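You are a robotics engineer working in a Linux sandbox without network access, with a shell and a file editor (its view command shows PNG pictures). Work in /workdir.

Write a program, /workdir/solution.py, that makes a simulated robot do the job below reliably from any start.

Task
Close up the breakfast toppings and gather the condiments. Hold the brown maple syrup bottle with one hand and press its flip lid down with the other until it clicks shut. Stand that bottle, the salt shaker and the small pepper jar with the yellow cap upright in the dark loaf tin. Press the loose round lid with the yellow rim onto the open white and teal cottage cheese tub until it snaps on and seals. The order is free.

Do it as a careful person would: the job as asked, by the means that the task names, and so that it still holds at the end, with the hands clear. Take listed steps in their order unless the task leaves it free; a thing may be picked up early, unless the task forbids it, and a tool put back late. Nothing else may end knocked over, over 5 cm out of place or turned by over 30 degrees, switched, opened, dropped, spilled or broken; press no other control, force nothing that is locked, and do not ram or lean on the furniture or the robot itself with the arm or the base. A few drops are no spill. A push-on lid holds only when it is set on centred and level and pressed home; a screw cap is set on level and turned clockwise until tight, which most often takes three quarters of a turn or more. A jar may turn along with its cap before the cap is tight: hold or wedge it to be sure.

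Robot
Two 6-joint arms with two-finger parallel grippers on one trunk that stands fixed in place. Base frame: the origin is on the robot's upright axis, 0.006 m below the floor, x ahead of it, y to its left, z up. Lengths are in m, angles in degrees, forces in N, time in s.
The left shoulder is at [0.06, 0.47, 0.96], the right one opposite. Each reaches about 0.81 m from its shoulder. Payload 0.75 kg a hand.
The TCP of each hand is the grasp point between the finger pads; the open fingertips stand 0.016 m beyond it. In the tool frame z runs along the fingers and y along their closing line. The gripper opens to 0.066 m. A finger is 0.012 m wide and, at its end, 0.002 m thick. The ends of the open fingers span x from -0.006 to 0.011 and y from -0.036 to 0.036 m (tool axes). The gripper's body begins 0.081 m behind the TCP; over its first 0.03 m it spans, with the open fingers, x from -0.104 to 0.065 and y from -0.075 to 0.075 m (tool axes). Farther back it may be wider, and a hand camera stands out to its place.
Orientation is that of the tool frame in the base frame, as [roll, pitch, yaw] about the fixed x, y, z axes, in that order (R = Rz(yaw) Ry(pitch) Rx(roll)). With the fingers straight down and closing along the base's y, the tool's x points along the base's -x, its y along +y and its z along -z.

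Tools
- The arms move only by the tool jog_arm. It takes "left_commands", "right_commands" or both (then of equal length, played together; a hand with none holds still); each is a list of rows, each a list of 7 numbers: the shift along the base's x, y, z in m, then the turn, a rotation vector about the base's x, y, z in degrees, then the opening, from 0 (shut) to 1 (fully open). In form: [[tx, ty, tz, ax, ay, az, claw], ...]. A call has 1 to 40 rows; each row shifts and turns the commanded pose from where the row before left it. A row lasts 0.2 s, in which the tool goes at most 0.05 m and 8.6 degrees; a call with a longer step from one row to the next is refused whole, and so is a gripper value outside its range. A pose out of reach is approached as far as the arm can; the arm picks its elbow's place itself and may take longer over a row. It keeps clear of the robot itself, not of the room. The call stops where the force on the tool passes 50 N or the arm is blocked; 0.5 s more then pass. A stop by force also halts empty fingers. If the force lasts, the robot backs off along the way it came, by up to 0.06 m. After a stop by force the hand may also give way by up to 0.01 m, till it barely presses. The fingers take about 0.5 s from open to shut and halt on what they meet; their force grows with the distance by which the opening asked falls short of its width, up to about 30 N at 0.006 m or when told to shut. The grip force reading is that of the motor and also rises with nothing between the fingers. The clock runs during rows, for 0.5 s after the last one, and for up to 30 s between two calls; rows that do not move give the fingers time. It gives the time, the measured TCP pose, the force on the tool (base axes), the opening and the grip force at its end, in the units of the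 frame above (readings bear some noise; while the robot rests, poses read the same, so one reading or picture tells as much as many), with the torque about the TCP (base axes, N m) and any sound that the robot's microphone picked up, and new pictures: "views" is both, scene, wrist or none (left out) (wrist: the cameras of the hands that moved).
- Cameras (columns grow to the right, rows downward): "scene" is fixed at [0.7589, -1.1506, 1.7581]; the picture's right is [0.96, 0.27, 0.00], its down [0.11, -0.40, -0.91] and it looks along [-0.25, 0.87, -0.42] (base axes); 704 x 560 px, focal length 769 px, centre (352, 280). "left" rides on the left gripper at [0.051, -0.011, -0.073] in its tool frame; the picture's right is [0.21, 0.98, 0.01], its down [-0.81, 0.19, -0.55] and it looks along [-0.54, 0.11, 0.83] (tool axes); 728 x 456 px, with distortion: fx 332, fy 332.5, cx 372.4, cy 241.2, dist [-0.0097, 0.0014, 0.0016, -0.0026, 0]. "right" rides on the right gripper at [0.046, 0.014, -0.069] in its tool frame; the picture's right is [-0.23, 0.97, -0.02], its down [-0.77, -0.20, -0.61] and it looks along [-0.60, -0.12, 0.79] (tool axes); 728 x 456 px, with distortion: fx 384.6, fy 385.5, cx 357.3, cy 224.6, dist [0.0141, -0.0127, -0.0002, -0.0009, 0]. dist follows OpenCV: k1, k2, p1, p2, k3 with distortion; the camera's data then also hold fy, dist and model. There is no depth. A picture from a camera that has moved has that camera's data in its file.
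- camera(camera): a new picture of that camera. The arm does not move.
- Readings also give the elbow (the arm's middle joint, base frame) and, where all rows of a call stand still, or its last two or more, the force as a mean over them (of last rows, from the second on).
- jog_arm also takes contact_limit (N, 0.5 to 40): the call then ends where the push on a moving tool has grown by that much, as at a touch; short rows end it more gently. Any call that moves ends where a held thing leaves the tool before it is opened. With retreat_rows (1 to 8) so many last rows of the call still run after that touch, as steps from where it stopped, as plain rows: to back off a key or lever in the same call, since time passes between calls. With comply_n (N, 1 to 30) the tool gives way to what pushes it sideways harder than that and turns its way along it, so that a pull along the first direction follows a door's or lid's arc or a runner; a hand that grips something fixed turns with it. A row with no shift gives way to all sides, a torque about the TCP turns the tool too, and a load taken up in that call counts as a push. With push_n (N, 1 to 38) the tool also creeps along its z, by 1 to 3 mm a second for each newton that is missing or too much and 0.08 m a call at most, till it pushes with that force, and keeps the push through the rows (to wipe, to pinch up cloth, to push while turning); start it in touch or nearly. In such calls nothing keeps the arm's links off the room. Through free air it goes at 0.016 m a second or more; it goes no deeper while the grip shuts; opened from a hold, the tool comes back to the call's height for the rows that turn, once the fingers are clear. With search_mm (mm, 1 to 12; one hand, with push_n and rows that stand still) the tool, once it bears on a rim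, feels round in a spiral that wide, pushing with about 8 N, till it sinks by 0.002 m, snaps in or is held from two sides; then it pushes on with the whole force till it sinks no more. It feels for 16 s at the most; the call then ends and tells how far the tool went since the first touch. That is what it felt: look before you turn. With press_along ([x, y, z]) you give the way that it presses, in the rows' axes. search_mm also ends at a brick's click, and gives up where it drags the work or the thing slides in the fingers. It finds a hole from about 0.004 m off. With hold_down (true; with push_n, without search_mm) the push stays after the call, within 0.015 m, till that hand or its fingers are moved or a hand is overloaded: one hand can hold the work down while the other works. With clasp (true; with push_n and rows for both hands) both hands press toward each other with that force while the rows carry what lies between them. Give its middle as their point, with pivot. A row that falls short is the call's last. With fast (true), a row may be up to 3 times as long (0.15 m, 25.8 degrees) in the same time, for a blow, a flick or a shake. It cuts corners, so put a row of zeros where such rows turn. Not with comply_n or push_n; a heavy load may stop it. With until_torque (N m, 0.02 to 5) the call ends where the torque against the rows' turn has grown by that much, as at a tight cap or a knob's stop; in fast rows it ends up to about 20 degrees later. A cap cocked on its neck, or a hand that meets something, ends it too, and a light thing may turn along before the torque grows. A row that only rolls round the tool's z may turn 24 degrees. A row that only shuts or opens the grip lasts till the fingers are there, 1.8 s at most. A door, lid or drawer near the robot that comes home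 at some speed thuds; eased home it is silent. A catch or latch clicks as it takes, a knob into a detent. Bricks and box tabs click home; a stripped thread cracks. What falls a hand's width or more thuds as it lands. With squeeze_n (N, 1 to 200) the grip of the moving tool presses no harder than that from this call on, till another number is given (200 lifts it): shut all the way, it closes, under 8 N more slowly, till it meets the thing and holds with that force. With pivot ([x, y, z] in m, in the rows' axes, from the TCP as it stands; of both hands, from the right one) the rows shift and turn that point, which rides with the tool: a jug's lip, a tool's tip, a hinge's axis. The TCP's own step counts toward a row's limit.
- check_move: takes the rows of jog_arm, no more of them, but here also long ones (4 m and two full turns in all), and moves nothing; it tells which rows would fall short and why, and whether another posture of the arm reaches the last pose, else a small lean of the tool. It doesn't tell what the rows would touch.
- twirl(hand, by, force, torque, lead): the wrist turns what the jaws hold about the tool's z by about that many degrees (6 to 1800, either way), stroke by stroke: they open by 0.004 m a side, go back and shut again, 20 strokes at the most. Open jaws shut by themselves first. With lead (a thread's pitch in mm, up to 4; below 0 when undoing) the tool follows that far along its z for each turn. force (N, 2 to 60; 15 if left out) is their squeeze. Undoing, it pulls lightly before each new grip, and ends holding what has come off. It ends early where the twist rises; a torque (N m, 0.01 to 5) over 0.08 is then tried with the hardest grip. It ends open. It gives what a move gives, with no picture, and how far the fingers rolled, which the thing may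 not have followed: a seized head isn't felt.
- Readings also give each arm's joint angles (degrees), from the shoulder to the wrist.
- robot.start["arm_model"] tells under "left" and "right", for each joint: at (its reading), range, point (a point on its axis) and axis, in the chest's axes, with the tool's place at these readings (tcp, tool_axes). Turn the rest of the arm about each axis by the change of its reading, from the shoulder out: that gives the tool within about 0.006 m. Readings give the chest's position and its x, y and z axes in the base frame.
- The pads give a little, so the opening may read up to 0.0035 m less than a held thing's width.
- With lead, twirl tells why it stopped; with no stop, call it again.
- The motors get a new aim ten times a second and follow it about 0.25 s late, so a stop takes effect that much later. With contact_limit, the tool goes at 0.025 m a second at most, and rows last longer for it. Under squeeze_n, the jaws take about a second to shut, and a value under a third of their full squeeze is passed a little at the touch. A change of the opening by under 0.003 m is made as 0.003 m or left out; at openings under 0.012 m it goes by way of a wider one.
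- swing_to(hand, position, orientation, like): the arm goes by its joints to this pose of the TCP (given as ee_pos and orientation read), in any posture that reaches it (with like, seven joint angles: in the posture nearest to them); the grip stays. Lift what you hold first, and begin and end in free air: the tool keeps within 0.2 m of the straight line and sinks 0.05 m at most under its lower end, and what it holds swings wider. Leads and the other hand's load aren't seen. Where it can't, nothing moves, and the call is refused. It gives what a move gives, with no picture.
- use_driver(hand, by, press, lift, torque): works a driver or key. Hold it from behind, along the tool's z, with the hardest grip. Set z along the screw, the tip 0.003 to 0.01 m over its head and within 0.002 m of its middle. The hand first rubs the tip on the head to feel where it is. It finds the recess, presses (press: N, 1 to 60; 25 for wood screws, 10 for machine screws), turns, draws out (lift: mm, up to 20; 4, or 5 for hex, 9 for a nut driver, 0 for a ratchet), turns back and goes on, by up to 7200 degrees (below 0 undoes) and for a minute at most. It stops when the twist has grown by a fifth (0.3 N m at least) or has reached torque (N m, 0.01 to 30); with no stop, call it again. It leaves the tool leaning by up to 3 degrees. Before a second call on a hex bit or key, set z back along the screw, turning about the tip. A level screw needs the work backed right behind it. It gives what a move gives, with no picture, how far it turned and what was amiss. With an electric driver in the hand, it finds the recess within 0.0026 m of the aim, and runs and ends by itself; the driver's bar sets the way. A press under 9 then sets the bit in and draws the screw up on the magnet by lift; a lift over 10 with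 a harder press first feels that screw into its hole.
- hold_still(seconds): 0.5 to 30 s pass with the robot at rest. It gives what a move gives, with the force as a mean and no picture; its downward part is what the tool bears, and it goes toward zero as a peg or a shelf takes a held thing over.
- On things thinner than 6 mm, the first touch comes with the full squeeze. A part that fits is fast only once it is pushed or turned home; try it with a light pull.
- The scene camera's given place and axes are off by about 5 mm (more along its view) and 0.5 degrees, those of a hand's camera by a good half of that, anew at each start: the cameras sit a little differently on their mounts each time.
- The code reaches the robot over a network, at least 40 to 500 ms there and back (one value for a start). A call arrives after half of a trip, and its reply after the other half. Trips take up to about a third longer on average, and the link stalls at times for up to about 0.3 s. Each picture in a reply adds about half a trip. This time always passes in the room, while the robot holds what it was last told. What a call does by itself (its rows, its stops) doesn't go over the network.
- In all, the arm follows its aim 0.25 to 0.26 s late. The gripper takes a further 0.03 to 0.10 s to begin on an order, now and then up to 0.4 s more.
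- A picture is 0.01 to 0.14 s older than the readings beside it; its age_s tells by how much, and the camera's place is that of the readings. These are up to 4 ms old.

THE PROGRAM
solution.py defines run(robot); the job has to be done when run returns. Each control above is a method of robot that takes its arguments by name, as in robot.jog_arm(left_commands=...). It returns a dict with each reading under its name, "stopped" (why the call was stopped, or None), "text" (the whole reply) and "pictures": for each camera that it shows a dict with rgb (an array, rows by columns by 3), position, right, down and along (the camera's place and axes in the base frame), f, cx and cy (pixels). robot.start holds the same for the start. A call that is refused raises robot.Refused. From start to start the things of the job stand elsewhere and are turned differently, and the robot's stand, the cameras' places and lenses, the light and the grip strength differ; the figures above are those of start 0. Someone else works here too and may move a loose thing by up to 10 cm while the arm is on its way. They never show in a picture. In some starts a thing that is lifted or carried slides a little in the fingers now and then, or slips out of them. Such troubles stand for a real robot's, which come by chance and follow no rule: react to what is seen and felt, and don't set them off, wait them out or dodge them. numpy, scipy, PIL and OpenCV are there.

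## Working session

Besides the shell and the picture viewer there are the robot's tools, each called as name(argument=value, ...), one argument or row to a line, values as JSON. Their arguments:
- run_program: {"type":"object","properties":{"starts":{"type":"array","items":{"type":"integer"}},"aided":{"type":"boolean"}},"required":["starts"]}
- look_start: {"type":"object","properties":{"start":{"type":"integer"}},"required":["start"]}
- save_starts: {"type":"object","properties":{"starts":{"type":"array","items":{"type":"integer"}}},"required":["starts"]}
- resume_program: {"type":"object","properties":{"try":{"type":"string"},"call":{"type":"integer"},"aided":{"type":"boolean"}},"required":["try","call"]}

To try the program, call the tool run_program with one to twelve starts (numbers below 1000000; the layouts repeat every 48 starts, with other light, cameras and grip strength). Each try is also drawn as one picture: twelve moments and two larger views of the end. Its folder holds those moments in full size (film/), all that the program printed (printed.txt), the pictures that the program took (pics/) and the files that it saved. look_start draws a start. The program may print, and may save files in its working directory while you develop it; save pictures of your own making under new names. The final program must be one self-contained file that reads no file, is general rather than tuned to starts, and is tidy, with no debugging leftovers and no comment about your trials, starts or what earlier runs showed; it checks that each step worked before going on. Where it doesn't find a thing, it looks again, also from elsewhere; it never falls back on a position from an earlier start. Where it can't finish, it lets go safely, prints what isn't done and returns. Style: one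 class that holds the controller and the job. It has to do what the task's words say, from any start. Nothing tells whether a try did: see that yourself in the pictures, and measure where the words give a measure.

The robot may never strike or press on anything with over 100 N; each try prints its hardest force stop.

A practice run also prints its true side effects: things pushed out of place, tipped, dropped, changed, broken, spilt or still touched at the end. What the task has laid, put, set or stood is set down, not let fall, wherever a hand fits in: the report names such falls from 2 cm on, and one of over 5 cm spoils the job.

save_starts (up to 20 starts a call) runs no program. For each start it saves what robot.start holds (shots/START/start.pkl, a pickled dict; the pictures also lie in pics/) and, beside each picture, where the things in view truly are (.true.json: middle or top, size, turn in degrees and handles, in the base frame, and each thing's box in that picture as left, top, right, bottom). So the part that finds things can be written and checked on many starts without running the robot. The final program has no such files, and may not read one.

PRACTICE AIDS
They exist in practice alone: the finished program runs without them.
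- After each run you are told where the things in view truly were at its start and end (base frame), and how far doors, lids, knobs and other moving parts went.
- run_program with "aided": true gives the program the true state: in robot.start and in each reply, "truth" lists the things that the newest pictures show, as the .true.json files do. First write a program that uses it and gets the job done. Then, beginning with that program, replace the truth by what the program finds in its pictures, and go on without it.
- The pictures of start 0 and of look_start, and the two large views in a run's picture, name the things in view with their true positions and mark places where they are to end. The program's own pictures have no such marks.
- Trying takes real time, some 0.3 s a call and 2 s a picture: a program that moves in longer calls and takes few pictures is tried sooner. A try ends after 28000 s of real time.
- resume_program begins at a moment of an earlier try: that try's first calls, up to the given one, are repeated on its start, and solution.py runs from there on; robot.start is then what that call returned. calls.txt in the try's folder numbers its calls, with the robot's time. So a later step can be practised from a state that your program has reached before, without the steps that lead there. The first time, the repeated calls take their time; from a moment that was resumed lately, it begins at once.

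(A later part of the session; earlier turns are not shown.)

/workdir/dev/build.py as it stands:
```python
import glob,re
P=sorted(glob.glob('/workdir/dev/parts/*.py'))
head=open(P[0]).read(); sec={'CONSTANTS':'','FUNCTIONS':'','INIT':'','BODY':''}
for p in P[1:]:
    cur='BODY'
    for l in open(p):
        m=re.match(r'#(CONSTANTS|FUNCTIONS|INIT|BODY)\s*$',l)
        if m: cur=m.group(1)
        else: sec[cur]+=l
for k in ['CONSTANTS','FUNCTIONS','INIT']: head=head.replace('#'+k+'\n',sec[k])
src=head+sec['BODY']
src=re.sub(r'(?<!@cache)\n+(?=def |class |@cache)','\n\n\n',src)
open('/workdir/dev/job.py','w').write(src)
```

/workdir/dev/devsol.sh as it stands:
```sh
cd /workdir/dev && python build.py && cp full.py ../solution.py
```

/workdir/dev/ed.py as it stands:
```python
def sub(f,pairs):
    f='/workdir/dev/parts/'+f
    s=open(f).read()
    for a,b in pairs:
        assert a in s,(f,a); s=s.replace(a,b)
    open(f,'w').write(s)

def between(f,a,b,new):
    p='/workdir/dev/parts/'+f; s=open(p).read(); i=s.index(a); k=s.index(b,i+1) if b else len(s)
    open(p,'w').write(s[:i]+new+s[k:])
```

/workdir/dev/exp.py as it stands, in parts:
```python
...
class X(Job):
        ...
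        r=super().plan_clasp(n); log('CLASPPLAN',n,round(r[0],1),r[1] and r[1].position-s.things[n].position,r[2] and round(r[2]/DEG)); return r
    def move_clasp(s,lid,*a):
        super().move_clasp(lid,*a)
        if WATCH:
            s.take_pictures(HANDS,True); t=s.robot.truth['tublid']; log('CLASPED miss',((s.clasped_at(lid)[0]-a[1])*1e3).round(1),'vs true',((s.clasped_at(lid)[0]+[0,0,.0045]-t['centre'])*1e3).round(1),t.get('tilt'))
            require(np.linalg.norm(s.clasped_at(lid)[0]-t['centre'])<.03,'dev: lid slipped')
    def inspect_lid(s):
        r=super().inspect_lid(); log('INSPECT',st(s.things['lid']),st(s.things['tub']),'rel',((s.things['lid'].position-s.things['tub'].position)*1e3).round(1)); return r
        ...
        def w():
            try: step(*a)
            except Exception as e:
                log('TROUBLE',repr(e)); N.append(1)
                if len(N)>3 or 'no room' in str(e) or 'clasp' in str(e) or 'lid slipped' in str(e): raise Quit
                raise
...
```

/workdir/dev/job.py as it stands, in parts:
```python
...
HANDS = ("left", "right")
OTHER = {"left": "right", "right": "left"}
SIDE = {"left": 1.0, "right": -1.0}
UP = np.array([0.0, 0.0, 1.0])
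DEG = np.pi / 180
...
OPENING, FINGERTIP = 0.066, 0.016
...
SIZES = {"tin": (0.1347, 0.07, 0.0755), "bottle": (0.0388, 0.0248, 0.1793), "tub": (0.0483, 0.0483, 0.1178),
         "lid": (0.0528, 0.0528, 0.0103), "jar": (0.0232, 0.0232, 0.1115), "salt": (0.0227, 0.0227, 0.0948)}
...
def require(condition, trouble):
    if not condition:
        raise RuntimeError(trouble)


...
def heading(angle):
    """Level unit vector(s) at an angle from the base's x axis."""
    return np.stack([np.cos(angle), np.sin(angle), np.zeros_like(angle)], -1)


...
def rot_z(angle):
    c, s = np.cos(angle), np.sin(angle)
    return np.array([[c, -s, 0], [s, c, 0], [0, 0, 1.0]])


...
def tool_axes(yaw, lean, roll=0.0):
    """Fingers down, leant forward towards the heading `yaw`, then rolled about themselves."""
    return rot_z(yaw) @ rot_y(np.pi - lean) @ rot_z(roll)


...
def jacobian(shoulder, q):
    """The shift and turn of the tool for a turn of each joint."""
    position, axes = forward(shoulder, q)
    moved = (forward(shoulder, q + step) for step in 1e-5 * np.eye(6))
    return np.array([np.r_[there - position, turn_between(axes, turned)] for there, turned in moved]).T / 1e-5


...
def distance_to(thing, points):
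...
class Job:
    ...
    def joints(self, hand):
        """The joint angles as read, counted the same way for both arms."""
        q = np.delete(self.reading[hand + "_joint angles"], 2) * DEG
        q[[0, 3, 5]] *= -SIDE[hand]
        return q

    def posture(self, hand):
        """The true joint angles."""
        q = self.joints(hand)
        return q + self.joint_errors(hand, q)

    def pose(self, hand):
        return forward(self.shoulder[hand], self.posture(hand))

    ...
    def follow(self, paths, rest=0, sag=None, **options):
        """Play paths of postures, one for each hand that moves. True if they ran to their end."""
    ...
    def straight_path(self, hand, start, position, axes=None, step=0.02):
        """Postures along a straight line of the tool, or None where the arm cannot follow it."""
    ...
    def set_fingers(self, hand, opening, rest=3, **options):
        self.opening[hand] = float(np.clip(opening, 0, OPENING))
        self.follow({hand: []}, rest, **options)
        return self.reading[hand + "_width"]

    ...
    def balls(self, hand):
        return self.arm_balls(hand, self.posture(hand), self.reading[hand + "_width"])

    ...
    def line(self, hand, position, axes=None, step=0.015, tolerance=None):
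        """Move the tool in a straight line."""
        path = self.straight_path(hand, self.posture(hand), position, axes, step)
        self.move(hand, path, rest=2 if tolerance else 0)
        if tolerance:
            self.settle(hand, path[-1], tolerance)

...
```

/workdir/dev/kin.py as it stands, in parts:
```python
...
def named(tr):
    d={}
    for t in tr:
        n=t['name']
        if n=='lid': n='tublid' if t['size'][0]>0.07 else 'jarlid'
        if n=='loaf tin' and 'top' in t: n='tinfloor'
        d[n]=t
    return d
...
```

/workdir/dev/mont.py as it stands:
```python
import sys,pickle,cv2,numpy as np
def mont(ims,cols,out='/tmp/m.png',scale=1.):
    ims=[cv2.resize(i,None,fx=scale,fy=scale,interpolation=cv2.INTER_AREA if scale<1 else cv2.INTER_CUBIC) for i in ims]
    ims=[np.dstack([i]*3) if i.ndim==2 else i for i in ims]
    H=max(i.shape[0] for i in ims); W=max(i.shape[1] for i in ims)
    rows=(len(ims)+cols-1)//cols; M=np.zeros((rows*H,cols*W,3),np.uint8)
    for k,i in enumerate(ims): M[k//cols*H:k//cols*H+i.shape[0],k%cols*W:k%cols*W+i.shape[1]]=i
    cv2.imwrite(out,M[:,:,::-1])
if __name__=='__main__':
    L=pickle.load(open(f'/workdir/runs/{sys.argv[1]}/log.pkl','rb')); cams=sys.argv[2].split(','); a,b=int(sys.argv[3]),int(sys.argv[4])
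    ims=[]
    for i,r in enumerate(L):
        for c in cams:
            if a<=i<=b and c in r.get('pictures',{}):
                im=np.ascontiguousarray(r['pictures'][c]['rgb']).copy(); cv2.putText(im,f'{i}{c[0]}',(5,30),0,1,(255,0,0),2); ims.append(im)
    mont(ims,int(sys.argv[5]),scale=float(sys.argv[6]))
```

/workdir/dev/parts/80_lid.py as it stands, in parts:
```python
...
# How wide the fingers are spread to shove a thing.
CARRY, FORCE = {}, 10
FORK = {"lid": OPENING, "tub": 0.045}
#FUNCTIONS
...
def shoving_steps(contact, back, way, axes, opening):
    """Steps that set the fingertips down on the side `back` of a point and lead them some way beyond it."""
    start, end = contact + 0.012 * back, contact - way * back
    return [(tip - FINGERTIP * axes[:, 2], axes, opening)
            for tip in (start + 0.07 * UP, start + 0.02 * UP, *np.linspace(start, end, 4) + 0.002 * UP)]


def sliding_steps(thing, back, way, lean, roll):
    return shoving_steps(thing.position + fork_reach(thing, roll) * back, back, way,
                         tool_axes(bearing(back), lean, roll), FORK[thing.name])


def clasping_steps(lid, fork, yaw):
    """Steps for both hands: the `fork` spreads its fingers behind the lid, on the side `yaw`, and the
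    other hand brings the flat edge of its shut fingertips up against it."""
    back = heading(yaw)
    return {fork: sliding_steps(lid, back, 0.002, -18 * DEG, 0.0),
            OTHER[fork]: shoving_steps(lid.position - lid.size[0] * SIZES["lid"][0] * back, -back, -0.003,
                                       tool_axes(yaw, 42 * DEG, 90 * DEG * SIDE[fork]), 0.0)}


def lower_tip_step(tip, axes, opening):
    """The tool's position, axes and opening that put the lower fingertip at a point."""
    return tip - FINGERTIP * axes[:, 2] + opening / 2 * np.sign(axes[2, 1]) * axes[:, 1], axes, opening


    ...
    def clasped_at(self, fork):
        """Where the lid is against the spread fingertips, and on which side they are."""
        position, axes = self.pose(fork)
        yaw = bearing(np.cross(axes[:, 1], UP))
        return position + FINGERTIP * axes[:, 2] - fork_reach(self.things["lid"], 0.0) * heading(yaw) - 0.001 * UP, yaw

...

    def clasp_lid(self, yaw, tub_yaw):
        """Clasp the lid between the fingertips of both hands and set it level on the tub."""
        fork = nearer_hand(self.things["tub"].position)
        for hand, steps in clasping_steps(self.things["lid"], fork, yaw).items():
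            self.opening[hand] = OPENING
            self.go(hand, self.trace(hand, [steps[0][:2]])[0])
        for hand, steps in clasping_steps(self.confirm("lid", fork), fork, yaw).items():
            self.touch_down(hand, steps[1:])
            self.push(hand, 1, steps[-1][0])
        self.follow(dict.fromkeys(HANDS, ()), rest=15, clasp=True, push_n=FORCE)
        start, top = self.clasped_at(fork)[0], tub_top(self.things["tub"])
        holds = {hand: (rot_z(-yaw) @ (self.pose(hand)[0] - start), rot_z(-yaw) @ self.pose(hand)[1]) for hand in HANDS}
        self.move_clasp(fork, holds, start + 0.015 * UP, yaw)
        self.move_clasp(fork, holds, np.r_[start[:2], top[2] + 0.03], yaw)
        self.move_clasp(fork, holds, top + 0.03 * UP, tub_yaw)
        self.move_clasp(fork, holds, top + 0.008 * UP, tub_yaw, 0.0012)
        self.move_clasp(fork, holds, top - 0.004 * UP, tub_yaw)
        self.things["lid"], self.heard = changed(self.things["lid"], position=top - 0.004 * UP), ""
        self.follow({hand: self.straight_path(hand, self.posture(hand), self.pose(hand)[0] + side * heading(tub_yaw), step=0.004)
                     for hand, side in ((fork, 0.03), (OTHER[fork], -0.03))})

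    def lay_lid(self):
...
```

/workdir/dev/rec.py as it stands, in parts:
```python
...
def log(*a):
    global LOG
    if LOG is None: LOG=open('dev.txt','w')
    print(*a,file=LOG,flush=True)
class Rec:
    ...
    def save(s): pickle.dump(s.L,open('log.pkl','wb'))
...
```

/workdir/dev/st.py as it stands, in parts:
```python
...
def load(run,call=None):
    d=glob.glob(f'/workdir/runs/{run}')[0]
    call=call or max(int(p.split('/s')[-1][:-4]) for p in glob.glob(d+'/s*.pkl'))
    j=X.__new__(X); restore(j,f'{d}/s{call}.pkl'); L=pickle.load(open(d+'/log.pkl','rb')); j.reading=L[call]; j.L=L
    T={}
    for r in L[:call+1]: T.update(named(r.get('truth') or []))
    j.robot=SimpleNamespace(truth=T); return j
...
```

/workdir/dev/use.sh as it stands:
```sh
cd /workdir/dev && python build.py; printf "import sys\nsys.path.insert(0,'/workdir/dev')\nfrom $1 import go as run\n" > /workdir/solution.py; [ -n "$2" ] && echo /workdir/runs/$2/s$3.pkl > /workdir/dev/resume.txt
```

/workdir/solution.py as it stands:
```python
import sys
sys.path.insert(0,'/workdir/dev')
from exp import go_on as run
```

```bash
cd /workdir/runs; d=$(ls -d 0*|tail -1); sed -n '/#165/,$p' $d/dev.txt | grep -v "look_at\|STATE\|take_pictures" | cut -c1-230 | head -60
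```

```text
  #165 423.4 lay_lid/clasp_lid/push r5 [0.2942, -0.1729, 0.8093] F[-9.2, -10.5, 1.1] w0.066 0.0  
      TRUE tublid [0.307, -0.134, 0.796] by [2. 2. 0.] tilt 0 yaw -61.0 
  #166 425.9 touch_down/take_steps/line l9 [0.324, -0.0649, 0.8284] F[2.5, -1.6, 5.3] w0.0 18.7  
  #167 427.2 touch_down/take_steps/line l3 [0.3241, -0.0665, 0.8098] F[-8.2, 13.2, 5.7] w0.0 18.4  
  #168 429.0 clasp_lid/touch_down/push l6 [0.3246, -0.0677, 0.8091] F[-9.3, 15.2, 7.5] w0.0 18.7  
  #169 430.7 lay_lid/clasp_lid/push l5 [0.3254, -0.0757, 0.8092] F[-8.7, 14.1, 5.5] w0.0 18.9  
      TRUE tublid [0.307, -0.136, 0.796] by [ 0. -2.  0.] tilt 0 yaw -62.0 
  #170 434.3 attempt/lay_lid/clasp_lid l15 [0.3306, -0.0784, 0.8092] F[-14.9, 39.7, 15.4] w0.0 19.3 r15 [0.298, -0.1717, 0.8086] F[-18.5, -34.6, 15.0] w0.066 0.1  
      TRUE tublid [0.311, -0.136, 0.797] by [4. 0. 1.] tilt 0 yaw -65.0 
  #171 436.4 clasp_lid/move_clasp/move_clasp l7 [0.3301, -0.0771, 0.8096] F[11.8, -1.4, -6.6] w0.0 19.7 r7 [0.2989, -0.1703, 0.8178] F[-4.4, -15.6, -7.3] w0.066 0.4  
      TRUE tublid [0.311, -0.134, 0.802] by [0. 2. 5.] tilt 7 yaw -64.0 
CLASPED miss [-0.3  1.9 -5.8] vs true [-0.4  1.4  4.7] 7
  #173 443.8 clasp_lid/move_clasp/move_clasp l28 [0.3251, -0.0785, 0.9289] F[2.4, 10.6, -11.8] w0.0 20.0 r28 [0.3002, -0.1732, 0.9415] F[-3.6, -12.8, -10.0] w0.066 0.4  
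      TRUE tublid [0.309, -0.135, 0.924] by [ -2.  -1. 122.] tilt 11 yaw -64.0 
CLASPED miss [-2.9  1.1  1.5] vs true [-1.   1.6  6.1] 11
  #175 451.0 clasp_lid/move_clasp/move_clasp l27 [0.4137, -0.1149, 0.9625] F[-16.9, 31.5, 0.0] w0.0 18.9 r27 [0.4266, -0.2127, 0.94] F[-12.5, -17.3, -4.5] w0.066 0.3  
      TRUE tublid [0.421, -0.174, 0.938] by [112. -39.  14.] tilt 15 yaw -44.0 
CLASPED miss [ 1.  -2.6  2.6] vs true [-1.4  2.6 -6.8] 14
  #177 454.4 clasp_lid/move_clasp/move_clasp l8 [0.4138, -0.1098, 0.9088] F[4.4, 2.2, 7.1] w0.0 18.5 r8 [0.425, -0.2074, 0.9229] F[5.1, -7.5, 10.4] w0.066 0.1  
      TRUE tublid [0.421, -0.168, 0.907] by [  0.   6. -31.] tilt 14 yaw -45.0 
  #178 455.6 clasp_lid/move_clasp/move_clasp l3 [0.4126, -0.1108, 0.8992] F[3.9, 2.5, 4.3] w0.0 18.6 r3 [0.4239, -0.2075, 0.9149] F[5.4, -5.0, 8.6] w0.066 0.1  
      TRUE tublid [0.42, -0.168, 0.9] by [-1.  0. -7.] tilt 11 yaw -45.0 
  #179 456.9 clasp_lid/move_clasp/move_clasp l3 [0.4122, -0.1115, 0.8985] F[5.2, 1.8, 5.2] w0.0 19.1 r3 [0.4239, -0.2083, 0.9144] F[4.0, -5.1, 6.6] w0.066 0.2  
  #180 458.3 clasp_lid/move_clasp/move_clasp l3 [0.4123, -0.113, 0.8985] F[-4.4, 15.1, 2.8] w0.0 18.0 r3 [0.4238, -0.21, 0.9145] F[0.7, -6.7, 3.8] w0.066 0.8  
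      TRUE tublid [0.419, -0.17, 0.9] by [ 0. -2.  0.] tilt 12 yaw -44.0 
CLASPED miss [-1.   0.5 -1.2] vs true [-1.4  1.7  5.3] 12
  #182 461.3 clasp_lid/move_clasp/move_clasp l6 [0.4131, -0.1144, 0.9081] F[-3.4, 11.6, 4.9] w0.0 18.6 r6 [0.4232, -0.2132, 0.9024] F[-7.7, -14.0, 2.0] w0.066 0.0  
      TRUE dairy tub [0.419, -0.172, 0.843] by [-1. -2.  0.] tilt 0 yaw 93.0 
      TRUE tublid [0.419, -0.173, 0.897] by [ 0. -3. -3.] tilt 5 yaw -46.0 
CLASPED miss [-0.9 -4.  -1.7] vs true [-1.2  1.1 -3.2] 6
  #184 464.7 attempt/lay_lid/clasp_lid l8 [0.4022, -0.09, 0.9051] F[15.7, -21.3, -3.6] w0.0 18.3 r8 [0.4253, -0.2311, 0.9012] F[16.4, 9.4, -2.8] w0.066 0.0  
      TRUE dairy tub [0.417, -0.17, 0.843] by [-2.  2.  0.] tilt 0 yaw 93.0 
      TRUE tublid [0.417, -0.17, 0.893] by [-2.  4. -3.] tilt 0 yaw -47.0 
STEP seal_tub []
INSPECT lid [ 0.4159 -0.1695  0.8894] yaw0 tilt0.2 fit0.76/0.77 s3.0 tub [ 0.4186 -0.1689  0.7922] yaw0 tilt0.0 fit0.75/0.75 s12.6 rel [-2.7 -0.6 97.3]
  #191 489.9 hover/park/go l24 [0.259, 0.4494, 1.2328] F[3.3, 0.7, -3.5] w0.0 18.5  
  #192 492.8 touch_lid/hover/go r11 [0.4228, -0.1679, 0.9722] F[4.2, 3.1, 7.0] w0.066 0.1  
CONFIRM lid [ 0.4159 -0.1693  0.8894] yaw0 tilt0.2 fit0.76/0.77 s3.0 shift [-0.   0.2  0. ]
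  #194 496.0 seal_tub/touch_lid/set_fingers r3 [0.422, -0.1678, 0.9698] F[-0.4, -0.3, 2.9] w0.0 19.2  
  #195 498.2 touch_lid/take_steps/line r8 [0.4175, -0.1657, 0.9288] F[3.5, 2.8, 7.1] w0.0 19.2  
  #196 499.5 touch_lid/take_steps/line r3 [0.4169, -0.1645, 0.9144] F[4.8, 2.7, 10.4] w0.0 19.7  
  #197 503.8 seal_tub/press/push r18 [0.4178, -0.1635, 0.9131] F[8.0, 6.1, 18.3] w0.0 19.7  ['heard: snap']
  #198 506.8 seal_tub/press/push r12 [0.4179, -0.1634, 0.9131] F[8.4, 7.5, 18.4] w0.0 19.7  
  #199 511.1 seal_tub/press/push r18 [0.4163, -0.1647, 0.9135] F[-0.4, -2.1, 5.6] w0.0 19.9  
  #200 512.7 seal_tub/press/line r5 [0.4165, -0.1648, 0.9449] F[-1.0, -1.9, -9.8] w0.0 19.5  
  #201 514.0 press/line/settle r3 [0.4173, -0.164, 0.9557] F[-0.2, -1.6, -9.3] w0.0 19.4  
STEP seal_tub []
INSPECT lid [ 0.4165 -0.1683  0.8878] yaw0 tilt0.2 fit0.73/0.77 s3.0 tub [ 0.4186 -0.1689  0.7922] yaw0 tilt0.0 fit0.75/0.75 s12.6 rel [-2.1  0.6 95.6]
STEP review []
STEP park ['left']
  #214 552.9 attempt/park/go l21 [0.2663, 0.4621, 1.2316] F[1.5, -0.8, -7.5] w0.066 0.0  
STEP park ['right']
  #215 561.6 attempt/park/go r40 [0.2744, -0.4628, 1.2313] F[1.8, 2.2, -11.7] w0.0658 0.0  
  #216 562.7 attempt/park/go r2 [0.2741, -0.4628, 1.2316] F[2.9, 1.2, -5.9] w0.0658 0.1  
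```

```bash
cd /workdir/dev; export OMP_NUM_THREADS=1 OPENBLAS_NUM_THREADS=1; python - <<'EOF'
from st import *
j=load('039_start13',157); L=pickle.load(open('../runs/046_start13/log.pkl','rb'))
for h in HANDS:
    # integrate commands backwards from the free pose after release (#184)
    j.reading=L[184]; cmd=j.reading[h+'_ee_pos']*np.ones(3)
    for c in range(184,168,-1):
        j.reading=L[c]; n,kw=L[c]['call']; rows=np.array(kw.get(h+'_commands',[[0]*7]))
        if len(rows)>1: print(h,c,'cmd-pos',((cmd-L[c][h+'_ee_pos'])*1e3).round(),'F',L[c][h+'_contact_force'],'lean',round(np.arccos(-j.pose(h)[1][2,2])/DEG,1),(j.joints(h)/DEG).round(1))
        cmd=cmd-rows[:,:3].sum(0)
EOF
```

```text
left 184 cmd-pos [0. 0. 0.] F [15.7, -21.3, -3.6] lean 42.5 [-52.9  42.5  65.2 -32.7  37.2 -45.1]
left 182 cmd-pos [ -6.  -6. -21.] F [-3.4, 11.6, 4.9] lean 42.1 [-53.6  48.8  52.6 -27.9  42.6 -51.1]
left 180 cmd-pos [ -9.  -9. -17.] F [-4.4, 15.1, 2.8] lean 41.5 [-54.   48.7  54.1 -26.3  40.9 -52.8]
left 179 cmd-pos [-10.  -9. -18.] F [5.2, 1.8, 5.2] lean 41.3 [-53.8  48.7  54.  -26.6  41.4 -52.4]
left 178 cmd-pos [-10.  -8. -20.] F [3.9, 2.5, 4.3] lean 41.1 [-53.7  48.7  53.8 -26.6  41.9 -52.2]
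left 177 cmd-pos [-11.  -7. -22.] F [4.4, 2.2, 7.1] lean 40.5 [-53.4  48.7  51.9 -26.2  44.6 -52.5]
left 175 cmd-pos [-12.  -8. -25.] F [-16.9, 31.5, 0.0] lean 43.5 [-53.5  45.9  48.  -25.3  48.  -54.2]
left 173 cmd-pos [-13. -11.  15.] F [2.4, 10.6, -11.8] lean 40.5 [-55.1  35.5  72.5 -40.7  47.7 -26.1]
left 171 cmd-pos [-13. -14.  -1.] F [11.8, -1.4, -6.6] lean 40.8 [-54.8  46.3  77.7 -54.   35.8  -8.8]
left 170 cmd-pos [-13. -13. -29.] F [-14.9, 39.7, 15.4] lean 41.7 [-54.8  46.4  77.9 -55.7  35.3  -6.8]
left 169 cmd-pos [ -8. -16. -29.] F [-8.7, 14.1, 5.5] lean 42.3 [-54.9  45.6  79.9 -58.3  34.7  -3.5]
right 184 cmd-pos [0. 0. 0.] F [16.4, 9.4, -2.8] lean 17.3 [ 27.1  18.3  97.5  15.2  61.1 100.2]
right 182 cmd-pos [ -4.  11. -13.] F [-7.7, -14.0, 2.0] lean 16.3 [ 29.8  19.3  95.7  13.9  61.2 104.6]
right 180 cmd-pos [ -6.   8. -15.] F [0.7, -6.7, 3.8] lean 19.0 [ 29.2  17.9  95.9  16.6  61.  101.6]
right 179 cmd-pos [ -7.   8. -16.] F [4.0, -5.1, 6.6] lean 18.1 [ 29.8  17.9  95.6  15.4  60.9 102.8]
right 178 cmd-pos [ -7.   9. -17.] F [5.4, -5.0, 8.6] lean 17.5 [ 30.1  17.9  95.5  14.7  60.9 103.9]
right 177 cmd-pos [ -7.  11. -18.] F [5.1, -7.5, 10.4] lean 17.4 [ 30.1  17.5  94.4  14.4  62.3 104.4]
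right 175 cmd-pos [-4. 15. -7.] F [-12.5, -17.3, -4.5] lean 16.4 [ 29.9  16.5  92.1  12.9  66.2 104.7]
right 173 cmd-pos [-2.  9.  2.] F [-3.6, -12.8, -10.0] lean 17.2 [ 47.3  -0.1 115.1   9.2  50.7 141.2]
right 171 cmd-pos [ 3. 16.  5.] F [-4.4, -15.6, -7.3] lean 16.4 [ 47.5  15.1 123.2  16.2  28.8 132.6]
right 170 cmd-pos [  2.  15. -12.] F [-18.5, -34.6, 15.0] lean 16.5 [ 47.3  16.3 123.9  17.5  26.9 131.1]
```

```bash
cd /workdir/dev; python - <<'EOF'
from ed import *
sub('80_lid.py',[('CARRY, FORCE = {}, 10','CARRY, FORCE = dict(clasp=True, push_n=3), 3')])
EOF
sh devsol.sh
```

```text
(no output)
```

resume_program(
  try="039_start13",
  call=157,
  aided=true,
)

```text
start 13: the program ran to its end; ended at 445 s after 17 calls; force stops 0; side effects: none; picture: runs/047_start13/film.png
truly, at the start (base frame, m): maple flavor bottle middle [0.294, 0.184, 0.869], turned 65.0 degrees; maple flavor bottle flip lid middle [0.263, 0.198, 0.956], turned to 142.1 degrees (shut 0.0, open 150.0); loaf tin top [0.487, 0.174, 0.796], turned -37.0 degrees; spice jar middle [0.393, 0.363, 0.838], turned 119.0 degrees; salt shaker middle [0.243, -0.048, 0.834], turned -157.0 degrees; dairy tub middle [0.42, -0.169, 0.843], turned 94.0 degrees; lid middle [0.393, 0.363, 0.879], turned 119.0 degrees; lid middle [0.305, -0.136, 0.796], turned -59.0 degrees; loaf tin middle [0.487, 0.174, 0.824], turned -37.0 degrees; biscuit ring middle [0.635, 0.519, 0.828], turned -69.0 degrees; cereal bowl middle [0.583, -0.201, 0.821], turned -68.0 degrees; rolling pin middle [0.297, 0.669, 0.818], turned -59.0 degrees
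truly, at the end (base frame, m): maple flavor bottle middle [0.447, 0.204, 0.873], turned -156.0 degrees; maple flavor bottle flip lid middle [0.447, 0.204, 0.954], turned to -0.0 degrees (shut 0.0, open 150.0); spice jar middle [0.488, 0.17, 0.842], turned -154.0 degrees; salt shaker middle [0.536, 0.133, 0.837], turned -174.0 degrees; dairy tub middle [0.42, -0.169, 0.843], turned 94.0 degrees; lid middle [0.333, -0.177, 0.796], turned -32.0 degrees; cereal bowl middle [0.583, -0.201, 0.821], turned -68.0 degrees; flour ramekin middle [0.394, -0.407, 0.813], turned -32.0 degrees; lid middle [0.488, 0.17, 0.883], turned -154.0 degrees; loaf tin middle [0.487, 0.174, 0.824], turned -37.0 degrees; teaspoon middle [0.523, -0.413, 0.799], turned -24.0 degrees
truly, parts that move: maple flavor bottle flip lid turns from 0 (shut) to 150 (open) degrees: 142.1 at the start, -0 to 142.1 on the way, -0 at the end
gave up (dev)
```

```bash
cd /workdir/runs; d=$(ls -d 0*|tail -1); sed -n '/#170/,/INSPECT/p' $d/dev.txt | grep -v "look_at\|STATE\|take_pictures" | sed 's/ [a-z_]*\/[a-z_]*\// /' | cut -c1-200 | head -60
```

```text
  #170 434.3 clasp_lid l15 [0.3257, -0.0766, 0.8089] F[-12.5, 21.6, 8.6] w0.0 18.4 r15 [0.2938, -0.1724, 0.809] F[-7.0, -13.5, 2.8] w0.066 0.4  
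  #171 436.4 move_clasp l7 [0.3242, -0.075, 0.8097] F[-0.3, 13.3, 0.4] w0.0 18.7 r7 [0.295, -0.1691, 0.8222] F[-5.5, -11.9, -7.5] w0.066 0.4  
      TRUE tublid [0.307, -0.133, 0.805] by [0. 3. 9.] tilt 10 yaw -61.0 
CLASPED miss [-0.1  4.1 -1.3] vs true [-0.9  1.9  6.2] 10
  #173 443.6 move_clasp l27 [0.309, -0.1218, 0.9359] F[-4.0, 9.2, -7.8] w0.0 18.8 r27 [0.3099, -0.1366, 0.951] F[0.3, -7.0, -8.9] w0.066 0.1  
      TRUE tublid [0.333, -0.177, 0.796] by [ 26. -44.  -9.] tilt 0 yaw -32.0 
CLASPED miss [13.  38.1 10.9] vs true [-13.7  79.8 143.5] 0
TROUBLE RuntimeError('dev: lid slipped')
```

```bash
cd /workdir/dev; python - <<'EOF'
from ed import *
sub('80_lid.py',[('CARRY, FORCE = dict(clasp=True, push_n=3), 3','CARRY, FORCE = dict(clasp=True, push_n=5), 5')])
between('80_lid.py','    def move_clasp','    def clasp_lid','''    def move_clasp(self, fork, holds, goal, yaw):
        """Lead the clasped lid a short way. `holds` are the hands' poses round it, but for their distance."""
        pusher, (centre, old_yaw) = OTHER[fork], self.clasped_at(fork)
        slack = (self.pose(pusher)[0] - centre) @ heading(old_yaw) - holds[pusher][0][0]
        require(slack < 0.015, "the lid slipped out")
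        paths = {hand: self.straight_path(hand, self.posture(hand), goal + rot_z(yaw) @ (position + [slack * (hand == pusher), 0, 0]),
                                          rot_z(yaw) @ axes, step=1) for hand, (position, axes) in holds.items()}
        require(all(paths.values()) and self.follow(paths, rest=1, **CARRY), "the clasp was stopped")

''')
between('80_lid.py','        self.move_clasp(fork, holds, start + 0.015','        self.things["lid"], self.heard =','''        corners = np.array([(*start, yaw), (*start + 0.01 * UP, yaw), (*start[:2], top[2] + 0.025, yaw), (*top + 0.025 * UP, tub_yaw),
                            (*top - 0.004 * UP, tub_yaw)])
        for here, there, step in zip(corners, corners[1:], (0.003, 0.012, 0.01, 0.004)):
            for stage in np.linspace(here, there, 2 + int(np.linalg.norm((there - here) * [1, 1, 1, 0.15]) / step))[1:]:
                self.move_clasp(fork, holds, stage[:3], stage[3])
''')
s=open('exp.py').read()
i=s.index("        if WATCH:"); k=s.index("    def inspect_lid")
s=s[:i]+"""        t=s.robot.truth['tublid']; c,y=s.clasped_at(lid); F=[np.array(s.reading[h+'_contact_force']) for h in HANDS]
        log('CLASPED z',round(a[1][2],3),'miss',((c-a[1])*1e3).round(),'true',((np.array(t['centre'])-[0,0,.0045]-a[1])*1e3).round(),'tilt',t.get('tilt'),'dz',round((s.pose('left')[0][2]-s.pose('right')[0][2])*1e3),'H',[round(f@heading(y)) for f in F],'V',[round(f[2]) for f in F])
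"""+s[k:]
open('exp.py','w').write(s)
EOF
sh devsol.sh; cat > cl.sh <<'EOF'
cd /workdir/runs; d=${1:-$(ls -d 0*|tail -1)}; grep "CLASP\|INSPECT\|TROUBLE\|heard" $d/dev.txt | sed 's/CLASPED //; s/\. / /g; s/\.\]/]/g; s/  */ /g' | cut -c1-100
EOF
```

```text
(no output)
```

resume_program(
  try="039_start13",
  call=157,
  aided=true,
)

```text
start 13: the program ran to its end; ended at 443 s after 21 calls; force stops 0; side effects: yoghurt/cap is still touched; picture: runs/048_start13/film.png
truly, at the start (base frame, m): maple flavor bottle middle [0.294, 0.184, 0.869], turned 65.0 degrees; maple flavor bottle flip lid middle [0.263, 0.198, 0.956], turned to 142.1 degrees (shut 0.0, open 150.0); loaf tin top [0.487, 0.174, 0.796], turned -37.0 degrees; spice jar middle [0.393, 0.363, 0.838], turned 119.0 degrees; salt shaker middle [0.243, -0.048, 0.834], turned -157.0 degrees; dairy tub middle [0.42, -0.169, 0.843], turned 94.0 degrees; lid middle [0.393, 0.363, 0.879], turned 119.0 degrees; lid middle [0.305, -0.136, 0.796], turned -59.0 degrees; loaf tin middle [0.487, 0.174, 0.824], turned -37.0 degrees; biscuit ring middle [0.635, 0.519, 0.828], turned -69.0 degrees; cereal bowl middle [0.583, -0.201, 0.821], turned -68.0 degrees; rolling pin middle [0.297, 0.669, 0.818], turned -59.0 degrees
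truly, at the end (base frame, m): maple flavor bottle middle [0.447, 0.204, 0.873], turned -156.0 degrees; maple flavor bottle flip lid middle [0.447, 0.204, 0.954], turned to -0.0 degrees (shut 0.0, open 150.0); loaf tin top [0.487, 0.174, 0.796], turned -37.0 degrees; spice jar middle [0.488, 0.17, 0.842], turned -154.0 degrees; salt shaker middle [0.536, 0.133, 0.837], turned -174.0 degrees; dairy tub middle [0.42, -0.169, 0.843], turned 94.0 degrees; lid middle [0.307, -0.129, 0.835], turned -58.0 degrees; flour ramekin middle [0.394, -0.407, 0.813], turned -32.0 degrees; cereal bowl middle [0.583, -0.201, 0.821], turned -68.0 degrees; loaf tin middle [0.487, 0.174, 0.824], turned -37.0 degrees; lid middle [0.488, 0.17, 0.883], turned -154.0 degrees
truly, parts that move: maple flavor bottle flip lid turns from 0 (shut) to 150 (open) degrees: 142.1 at the start, -0 to 142.1 on the way, -0 at the end
gave up (dev)
```

```bash
sh /workdir/dev/cl.sh
```

```text
CLASPPLAN lid 2.7 [0 0 0] -100
CLASPPLAN tub 0.3 [0 0 0] -80
z 0.795 miss [-0 -0 -2] true [ 1 -1 -2] tilt 0 dz -4 H [7, -4] V [-4, -8]
z 0.797 miss [-0 1 -1] true [ 1 0 -3] tilt 3 dz -8 H [-13, 10] V [-4, -11]
z 0.8 miss [ 1 -1 -2] true [ 2 -2 -3] tilt 0 dz -4 H [-19, 7] V [-3, -8]
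z 0.802 miss [ 0 -1 -3] true [ 1 -2 -5] tilt 2 dz -6 H [-5, 18] V [-4, -10]
z 0.814 miss [1 3 1] true [ 2 1 -7] tilt 13 dz -21 H [1, 19] V [-14, -10]
z 0.826 miss [-0 2 -0] true [ 1 0 -7] tilt 14 dz -21 H [-10, 19] V [-19, -11]
z 0.837 miss [-1 10 7] true [-1 5 -7] tilt 29 dz -38 H [8, 16] V [-31, -6]
TROUBLE RuntimeError('the clasp was stopped')
```

```bash
cd /workdir/dev; export OMP_NUM_THREADS=1 OPENBLAS_NUM_THREADS=1; python - <<'EOF'
from st import *
j=load('039_start13',157); L=pickle.load(open('../runs/048_start13/log.pkl','rb'))
for h in HANDS:
    for c in range(167,len(L)):
        j.reading=L[c]; n,kw=L[c]['call']; rows=np.array(kw.get(h+'_commands',[[0]*7]))
        J=jacobian(SHOULDER[h],j.joints(h)); tau=J.T@np.r_[L[c][h+'_contact_force'],L[c][h+'_moment']]
        if len(rows)>1: print(h[0],c,(rows[:,:6].sum(0)*[1e3,1e3,1e3,1,1,1]).round(1),'q',(j.joints(h)/DEG).round(1),'tau',tau.round(1))
print(L[-1]['stopped'],[l for l in L[-1]['text'].split('\n') if not l.startswith(('left_','right_','chest'))])
a,b=j.balls('left'),j.balls('right'); print((cdist(a[:,:3],b[:,:3])-a[:,3:]-b[:,3]).min())
print({n:(distance_to(t,a[:,:3])-a[:,3]).min().round(3) for n,t in j.things.items()})
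EOF
```

```text
l 167 [  3.4  -5.7 -13.3  -0.5  -0.5  -0.2] q [-54.3  44.3  82.1 -58.8  34.9  -2.5] tau [-1.5 -1.   2.8  0.5  2.3  0.1]
l 168 [0. 0. 0. 0. 0. 0.] q [-54.3  44.6  81.9 -59.3  34.7  -2. ] tau [-0.6 -1.9  2.8  0.6  2.3  0.1]
l 169 [-2.6 -8.5  0.   0.   0.  -0. ] q [-55.   45.4  80.2 -58.3  34.6  -3.7] tau [-0.4 -0.8  3.4  0.5  2.3 -0.1]
l 170 [0. 0. 0. 0. 0. 0.] q [-55.   46.   78.8 -56.4  34.9  -5.4] tau [ 1.4 -2.1  6.6  1.4  3.7 -0. ]
l 171 [ 2.2 -3.3 20.4 -1.4 -1.  -0. ] q [-55.1  45.9  79.  -56.6  34.6  -5.4] tau [ 4.5  0.8 -2.9  0.  -2.4  0.1]
l 172 [ 0.3  0.3  4.8  0.1  0.  -0.2] q [-55.1  45.8  78.7 -55.   35.2  -6.9] tau [ 1.6  4.5  5.6  1.3  1.2 -0. ]
l 173 [ 0.4 -1.1  6.8 -0.6 -0.1 -0. ] q [-55.1  45.8  77.8 -54.1  35.7  -7.7] tau [ 3.2  4.7  7.1  1.8  1.8 -0.1]
l 174 [-3.2  4.3  0.6  0.1  0.6  0.2] q [-55.1  45.8  77.9 -54.5  35.5  -8.5] tau [ 5.6  2.5  1.2  0.7 -1.2 -0.2]
l 175 [-2.1  1.7 16.6 -0.5 -0.6 -0.8] q [-55.1  45.6  77.9 -53.4  35.9  -9.8] tau [ 7.9  6.4  0.9  1.  -3.3 -0.2]
l 176 [-1.1 -4.  32.3 -1.6 -1.2 -1. ] q [-55.2  44.6  77.4 -51.8  37.2 -11.6] tau [ 7.2 11.9  7.6  2.2 -0.9 -0.4]
l 177 [-4.1  3.8 23.4 -0.5 -0.5 -0.5] q [-55.4  44.2  77.3 -49.8  38.4 -12.7] tau [ 9.  15.7  4.1  2.2 -4.4 -0.2]
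l 178 [ 0.3 -8.1 44.  -2.8 -1.   0.4] q [-55.3  44.3  77.4 -50.   38.4 -12.2] tau [ 1.3 -0.9 -2.3 -0.2 -1.1  0. ]
r 170 [0. 0. 0. 0. 0. 0.] q [ 47.2  16.  124.8  19.3  26.1 128.3] tau [-2.   0.2  9.  -1.   3.9  0.1]
r 171 [ 2.7  2.8 13.8  1.2 -1.2 -0. ] q [ 47.2  16.  124.7  19.   26.3 128.4] tau [-1.3  2.  -1.  -0.5 -1.1 -0.2]
r 172 [-0.2 -0.2  4.8  0.1 -0.  -0.2] q [ 47.4  15.5 124.3  18.3  27.2 129.5] tau [-1.2  5.3  6.3 -0.8  1.6 -0. ]
r 173 [-3.3 -5.3 -0.3 -0.4  0.3 -0.1] q [ 47.2  15.3 124.3  17.4  27.5 130.6] tau [-2.6  3.3  3.5 -0.7  0.4  0.1]
r 174 [-1.1  0.5  4.8  0.5 -0.2  0.4] q [ 47.2  15.1 124.1  17.5  28.3 131.7] tau [-3.5  5.7  8.7 -1.2  2.3  0.3]
r 175 [-0.3 -0.4 14.6  0.5 -1.   1.3] q [ 47.3  13.  123.3  16.5  30.3 131.8] tau [-4.   5.6  8.5 -1.3  2.3  0.4]
r 176 [-1.8 -3.7 10.3 -0.1 -0.2  0.1] q [ 47.3  11.3 123.   15.3  32.5 132.9] tau [-3.8  5.5  9.  -1.4  2.6  0.4]
r 177 [ 2.9  1.1 15.1  0.7 -0.8 -0.3] q [ 48.3   8.9 122.   14.1  33.8 133.5] tau [-1.2  3.6  7.5 -1.   2.8 -0.1]
r 178 [ -3.4 -13.5  -0.   -1.5   2.   -1.8] q [ 48.3   8.7 122.   14.3  33.9 133. ] tau [ 0.2 -0.2  0.3 -0.   0.  -0. ]
stopped in row 1 (left hand): the arm was blocked (hand on something outside); the commanded pose is now the measured one ['time_s: 442.6', "left joints allow a turn about the tool's z of: [180.0, -160.0]", "right joints allow a turn about the tool's z of: [40.0, -310.0]", 'stops so far: 1', 'stopped in row 1 (left hand): the arm was blocked (hand on something outside); the commanded pose is now the measured one']
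0.03984595080600893
{'tin': 0.121, 'tub': 0.072, 'salt': 0.152, 'jar': 0.152, 'bottle': 0.128, 'lid': 0.008}
```

```bash
cd /workdir/dev; python - <<'EOF'
from ed import *
sub('80_lid.py',[('CARRY, FORCE = dict(clasp=True, push_n=5), 5\n',''),
('''        self.follow(dict.fromkeys(HANDS, ()), rest=15, clasp=True, push_n=FORCE)
''',''),
('''        corners = np.array''','''        self.set_fingers(OTHER[fork], 0, rest=6, squeeze_n=4)
        corners = np.array'''),
('''        self.follow({hand: self.straight_path(hand, self.posture(hand), self.pose(hand)[0] + side * heading(tub_yaw), step=0.004)
                     for hand, side in ((fork, 0.03), (OTHER[fork], -0.03))})
''','''        self.set_fingers(OTHER[fork], OPENING, squeeze_n=200)
        for hand, side in ((OTHER[fork], -0.03), (fork, 0.03)):
            self.line(hand, self.pose(hand)[0] + side * heading(tub_yaw), step=0.006)
'''),
('FORK = {"lid": OPENING, "tub": 0.045}','FORK, PUSHER = {"lid": OPENING, "tub": 0.045}, 0.052')])
between('80_lid.py','    """Steps for both hands: the `fork`','def lower_tip_step','''    """Steps for both hands: the `fork` spreads its fingers behind the lid, on the side `yaw`, and the
    other hand brings its lower fingertip up against it."""
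    back, axes = heading(yaw), tool_axes(yaw, 40 * DEG, 90 * DEG * SIDE[fork])
    contact = lid.position - lid.size[0] * SIZES["lid"][0] * back + PUSHER / 2 * np.sign(axes[2, 1]) * axes[:, 1]
    return {fork: sliding_steps(lid, back, 0.002, -18 * DEG, 0.0), OTHER[fork]: shoving_steps(contact, -back, -0.001, axes, PUSHER)}


''')
between('80_lid.py','    def move_clasp','    def clasp_lid','''    def move_clasp(self, fork, holds, goal, yaw):
        """Lead the clasped lid a short way. `holds` are the hands' poses round it."""
        pusher = OTHER[fork]
        require(self.reading[pusher + "_width"] > 0.01, "the lid slipped out")
        dip = (PUSHER - self.reading[pusher + "_width"]) / 2 * abs(self.pose(pusher)[1][2, 1]) * UP
        paths = {hand: self.straight_path(hand, self.posture(hand), goal + rot_z(yaw) @ position - dip * (hand == pusher),
                                          rot_z(yaw) @ axes, step=1) for hand, (position, axes) in holds.items()}
        require(all(paths.values()) and self.follow(paths, rest=1), "the clasp was stopped")

''')
s=open('exp.py').read()
s=s.replace("'dz',round((s.pose('left')[0][2]-s.pose('right')[0][2])*1e3),'H',[round(f@heading(y)) for f in F],'V',[round(f[2]) for f in F])","'w',s.reading[OTHER[lid]+'_width'],s.reading[OTHER[lid]+'_grasp_force'])").replace("'miss',((c-a[1])*1e3).round(),","")
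open('exp.py','w').write(s)
EOF
sh devsol.sh
```

```text
(no output)
```

resume_program(
  try="039_start13",
  call=157,
  aided=true,
)

```text
start 13: the program ran to its end; ended at 446 s after 20 calls; force stops 0; side effects: yoghurt/cap is still touched; picture: runs/049_start13/film.png
truly, at the start (base frame, m): maple flavor bottle middle [0.294, 0.184, 0.869], turned 65.0 degrees; maple flavor bottle flip lid middle [0.263, 0.198, 0.956], turned to 142.1 degrees (shut 0.0, open 150.0); loaf tin top [0.487, 0.174, 0.796], turned -37.0 degrees; spice jar middle [0.393, 0.363, 0.838], turned 119.0 degrees; salt shaker middle [0.243, -0.048, 0.834], turned -157.0 degrees; dairy tub middle [0.42, -0.169, 0.843], turned 94.0 degrees; lid middle [0.393, 0.363, 0.879], turned 119.0 degrees; lid middle [0.305, -0.136, 0.796], turned -59.0 degrees; loaf tin middle [0.487, 0.174, 0.824], turned -37.0 degrees; biscuit ring middle [0.635, 0.519, 0.828], turned -69.0 degrees; cereal bowl middle [0.583, -0.201, 0.821], turned -68.0 degrees; rolling pin middle [0.297, 0.669, 0.818], turned -59.0 degrees
truly, at the end (base frame, m): maple flavor bottle middle [0.447, 0.204, 0.873], turned -156.0 degrees; maple flavor bottle flip lid middle [0.447, 0.204, 0.954], turned to -0.0 degrees (shut 0.0, open 150.0); loaf tin top [0.487, 0.174, 0.796], turned -37.0 degrees; spice jar middle [0.488, 0.17, 0.842], turned -154.0 degrees; salt shaker middle [0.536, 0.133, 0.837], turned -174.0 degrees; dairy tub middle [0.42, -0.169, 0.843], turned 94.0 degrees; lid middle [0.303, -0.136, 0.817], turned -58.0 degrees; flour ramekin middle [0.394, -0.407, 0.813], turned -32.0 degrees; cereal bowl middle [0.583, -0.201, 0.821], turned -68.0 degrees; loaf tin middle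 [0.487, 0.174, 0.824], turned -37.0 degrees; lid middle [0.488, 0.17, 0.883], turned -154.0 degrees
truly, parts that move: maple flavor bottle flip lid turns from 0 (shut) to 150 (open) degrees: 142.1 at the start, -0 to 142.1 on the way, -0 at the end
gave up (dev)
```

```bash
sh /workdir/dev/cl.sh
```

```text
CLASPPLAN lid 2.2 [0 0 0] -100
CLASPPLAN tub 0.4 [0 0 0] -60
z 0.796 true [ 2 -4 -3] tilt 1 w 0.0315 4.0
z 0.798 true [ 3 -4 -3] tilt 2 w 0.032 5.0
z 0.801 true [ 1 -3 -4] tilt 5 w 0.0322 5.8
z 0.803 true [-1 -4 -5] tilt 5 w 0.0297 7.4
z 0.815 true [-1 -2 -8] tilt 17 w 0.0253 7.2
TROUBLE RuntimeError('the clasp was stopped')
```

```bash
cd /workdir/dev; export OMP_NUM_THREADS=1 OPENBLAS_NUM_THREADS=1; cat > cl2.py <<'EOF'
from st import *
j=load(*( ('039_start13',157) if len(sys.argv)<4 else (sys.argv[1],) )); L=pickle.load(open(f'../runs/{sys.argv[1]}/log.pkl','rb')); T={}
for c in range(int(sys.argv[2]),min(len(L),int(sys.argv[2])+14)):
    j.reading=L[c]; n,kw=L[c]['call']; T.update(named(L[c].get('truth') or []))
    for h in HANDS:
        rows=np.array(kw.get(h+'_commands',[[0]*7])); p,a=j.pose(h); w=L[c][h+'_width']
        tip=p+FINGERTIP*a[:,2]-(h=='left')*w/2*np.sign(a[2,1])*a[:,1]
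        J=jacobian(SHOULDER[h],j.joints(h)); tau=J.T@np.r_[L[c][h+'_contact_force'],L[c][h+'_moment']]
        if len(rows)>1: print(h[0],c,(rows[:,:3].sum(0)*1e3).round(),'tip',((tip-[0,0,j.counter])*1e3).round(1),'w',w,'tau',tau[:5].round(1), T['tublid']['centre'] if h=='right' and 'tublid' in T else '')
print(L[-1]['stopped'])
EOF
python cl2.py 049_start13 166
```

```text
l 166 [ -5.   0. -54.] tip [313.  -75.9  19.1] w 0.052 tau [ 1.  -3.5 -2.7 -0.4 -0.6] 
l 167 [ 1. -3.  1.] tip [313.7 -78.8  18.8] w 0.052 tau [ 0.4 -2.6 -1.8 -0.3 -0.2] 
l 168 [  3.  -4. -12.] tip [313.  -80.3   3.2] w 0.052 tau [-1.1 -0.6  3.5  0.6  2.7] 
l 169 [0. 0. 0.] tip [313.4 -81.3   1.1] w 0.052 tau [-1.  -2.5  2.2  0.3  2.5] 
l 170 [-1. -9.  0.] tip [314.5 -89.    1.4] w 0.052 tau [-0.9 -0.6  4.   0.5  2.8] 
l 171 [0. 0. 0.] tip [315.  -92.4   1. ] w 0.0329 tau [0.9 0.5 4.4 0.9 2.4] 
l 172 [ 0. -6. 22.] tip [316.8 -93.6   3. ] w 0.0315 tau [ 2.9  2.8  2.   1.  -0.2] 
r 172 [ 3.  4. 14.] tip [ 299.6 -177.     1.3] w 0.066 tau [-1.4  3.8  3.1 -0.6  0.2] [0.308, -0.14, 0.797]
l 173 [-4. -3.  3.] tip [316.9 -93.2   2.7] w 0.032 tau [ 5.1  3.2  1.4  1.  -0.8] 
r 173 [-1.  3.  6.] tip [ 300.6 -175.9    6.4] w 0.066 tau [-3.1  3.3  1.7 -0.8 -0.7] [0.309, -0.14, 0.8]
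l 174 [-4. -3.  6.] tip [315.1 -93.1   1.5] w 0.0322 tau [ 7.2  3.7 -0.1  1.2 -2.2] 
r 174 [-2.  2.  3.] tip [ 298.9 -175.2    8.6] w 0.066 tau [-3.7  3.4  2.7 -0.8 -0.3] [0.307, -0.139, 0.801]
l 175 [-2. -2. 10.] tip [313.1 -94.7   4.4] w 0.0297 tau [ 7.7  6.1  1.3  1.3 -2.1] 
r 175 [-0.  1.  3.] tip [ 296.7 -176.5   10.8] w 0.066 tau [-3.3  5.   6.5 -1.1  1.4] [0.305, -0.14, 0.803]
l 176 [-1. -1. 19.] tip [311.3 -95.1   4.3] w 0.0253 tau [ 8.4 10.   0.7  1.5 -4.3] 
r 176 [ 2.  2. 13.] tip [ 297.7 -173.7   24.7] w 0.066 tau [-1.9  4.5  7.9 -1.   2.5] [0.305, -0.138, 0.811]
l 177 [-1. -0. 31.] tip [309.6 -93.7   5.4] w 0.0223 tau [ 1.1 -0.6 -2.  -0.2 -1.1] 
r 177 [ 1. -1. 11.] tip [ 297.1 -169.4   35.3] w 0.066 tau [ 0.5 -1.  -0.6  0.  -0.1] [0.303, -0.136, 0.817]
stopped in row 2 (left hand): the arm was blocked (hand on something outside); the commanded pose is now the measured one
```

```bash
cd /workdir/dev; python - <<'EOF'
import cv2
from mont import mont
a=cv2.imread('../runs/049_start13/film.png')[600:,:,::-1]
import glob
b=cv2.imread(sorted(glob.glob('../runs/049_start13/film/*'))[-1])[:,:,::-1]; print(b.shape)
b=cv2.convertScaleAbs(cv2.resize(b[130:330,80:400],None,fx=2,fy=2,interpolation=cv2.INTER_CUBIC),alpha=1.8)
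mont([b,a[:,640:]],2)
EOF
grep "#17[4-7]" ../runs/049_start13/dev.txt | cut -c50-220
```

```text
(400, 640, 3)
0.3235, -0.094, 0.8209] F[14.9, -3.5, -7.5] w0.0322 5.8 r2 [0.2939, -0.1748, 0.8157] F[5.2, -7.7, -9.2] w0.066 0.3  
0.3209, -0.0944, 0.8217] F[15.5, -3.4, -11.4] w0.0297 7.4 r2 [0.2924, -0.1764, 0.8176] F[-0.5, -13.6, -10.6] w0.066 0.8  
0.32, -0.0934, 0.8205] F[21.0, -14.0, -21.4] w0.0253 7.2 r2 [0.2933, -0.1742, 0.8316] F[-6.2, -15.4, -7.6] w0.066 0.6  
0.3177, -0.0915, 0.8208] F[5.1, -6.0, -0.4] w0.0223 2.9 r2 [0.2922, -0.1702, 0.8419] F[-1.1, 0.5, 2.4] w0.066 0.2 stopped in row 2 (left hand): the arm was blocked (hand o
```

View /tmp/m.png

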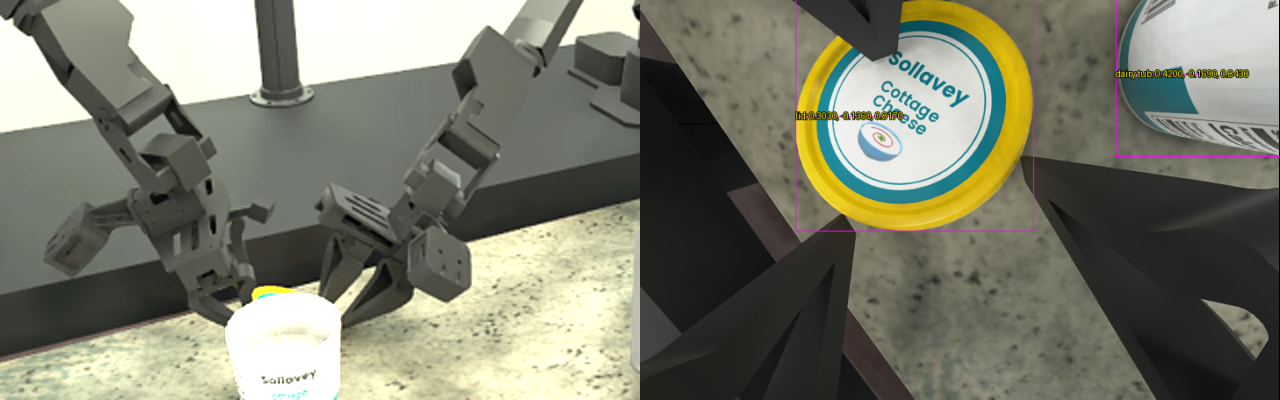

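```bash
cd /workdir/dev; cat > t2.py <<'EOF'
from exp import *
def go(robot):
    r=Rec(robot); L=pickle.load(open('/workdir/runs/049_start13/log.pkl','rb'))
    r.jog_arm(right_commands=[[-.001,-.006,.002,0,0,0,1]]*6,left_commands=[[0,0,0,0,0,0,.5]]*6)
    for c in range(172,178):
        r.jog_arm(left_commands=[[*w[:6],.5] for w in L[c]['call'][1]['left_commands']])
    r.save()
EOF
sh use.sh t2; grep "#17[1-3]" ../runs/049_start13/dev.txt | cut -c1-130
```

```text
  #171 438.1 lay_lid/clasp_lid/set_fingers l6 [0.3231, -0.0935, 0.8207] F[-6.9, 17.7, 3.5] w0.0329 3.2  
  #172 439.7 clasp_lid/move_clasp/move_clasp l2 [0.3243, -0.0942, 0.8222] F[3.3, 3.8, -3.9] w0.0315 4.0 r2 [0.2945, -0.1763, 0.808
  #173 440.7 clasp_lid/move_clasp/move_clasp l2 [0.3246, -0.094, 0.8221] F[8.5, 1.8, -5.1] w0.032 5.0 r2 [0.2954, -0.1758, 0.8132]
```

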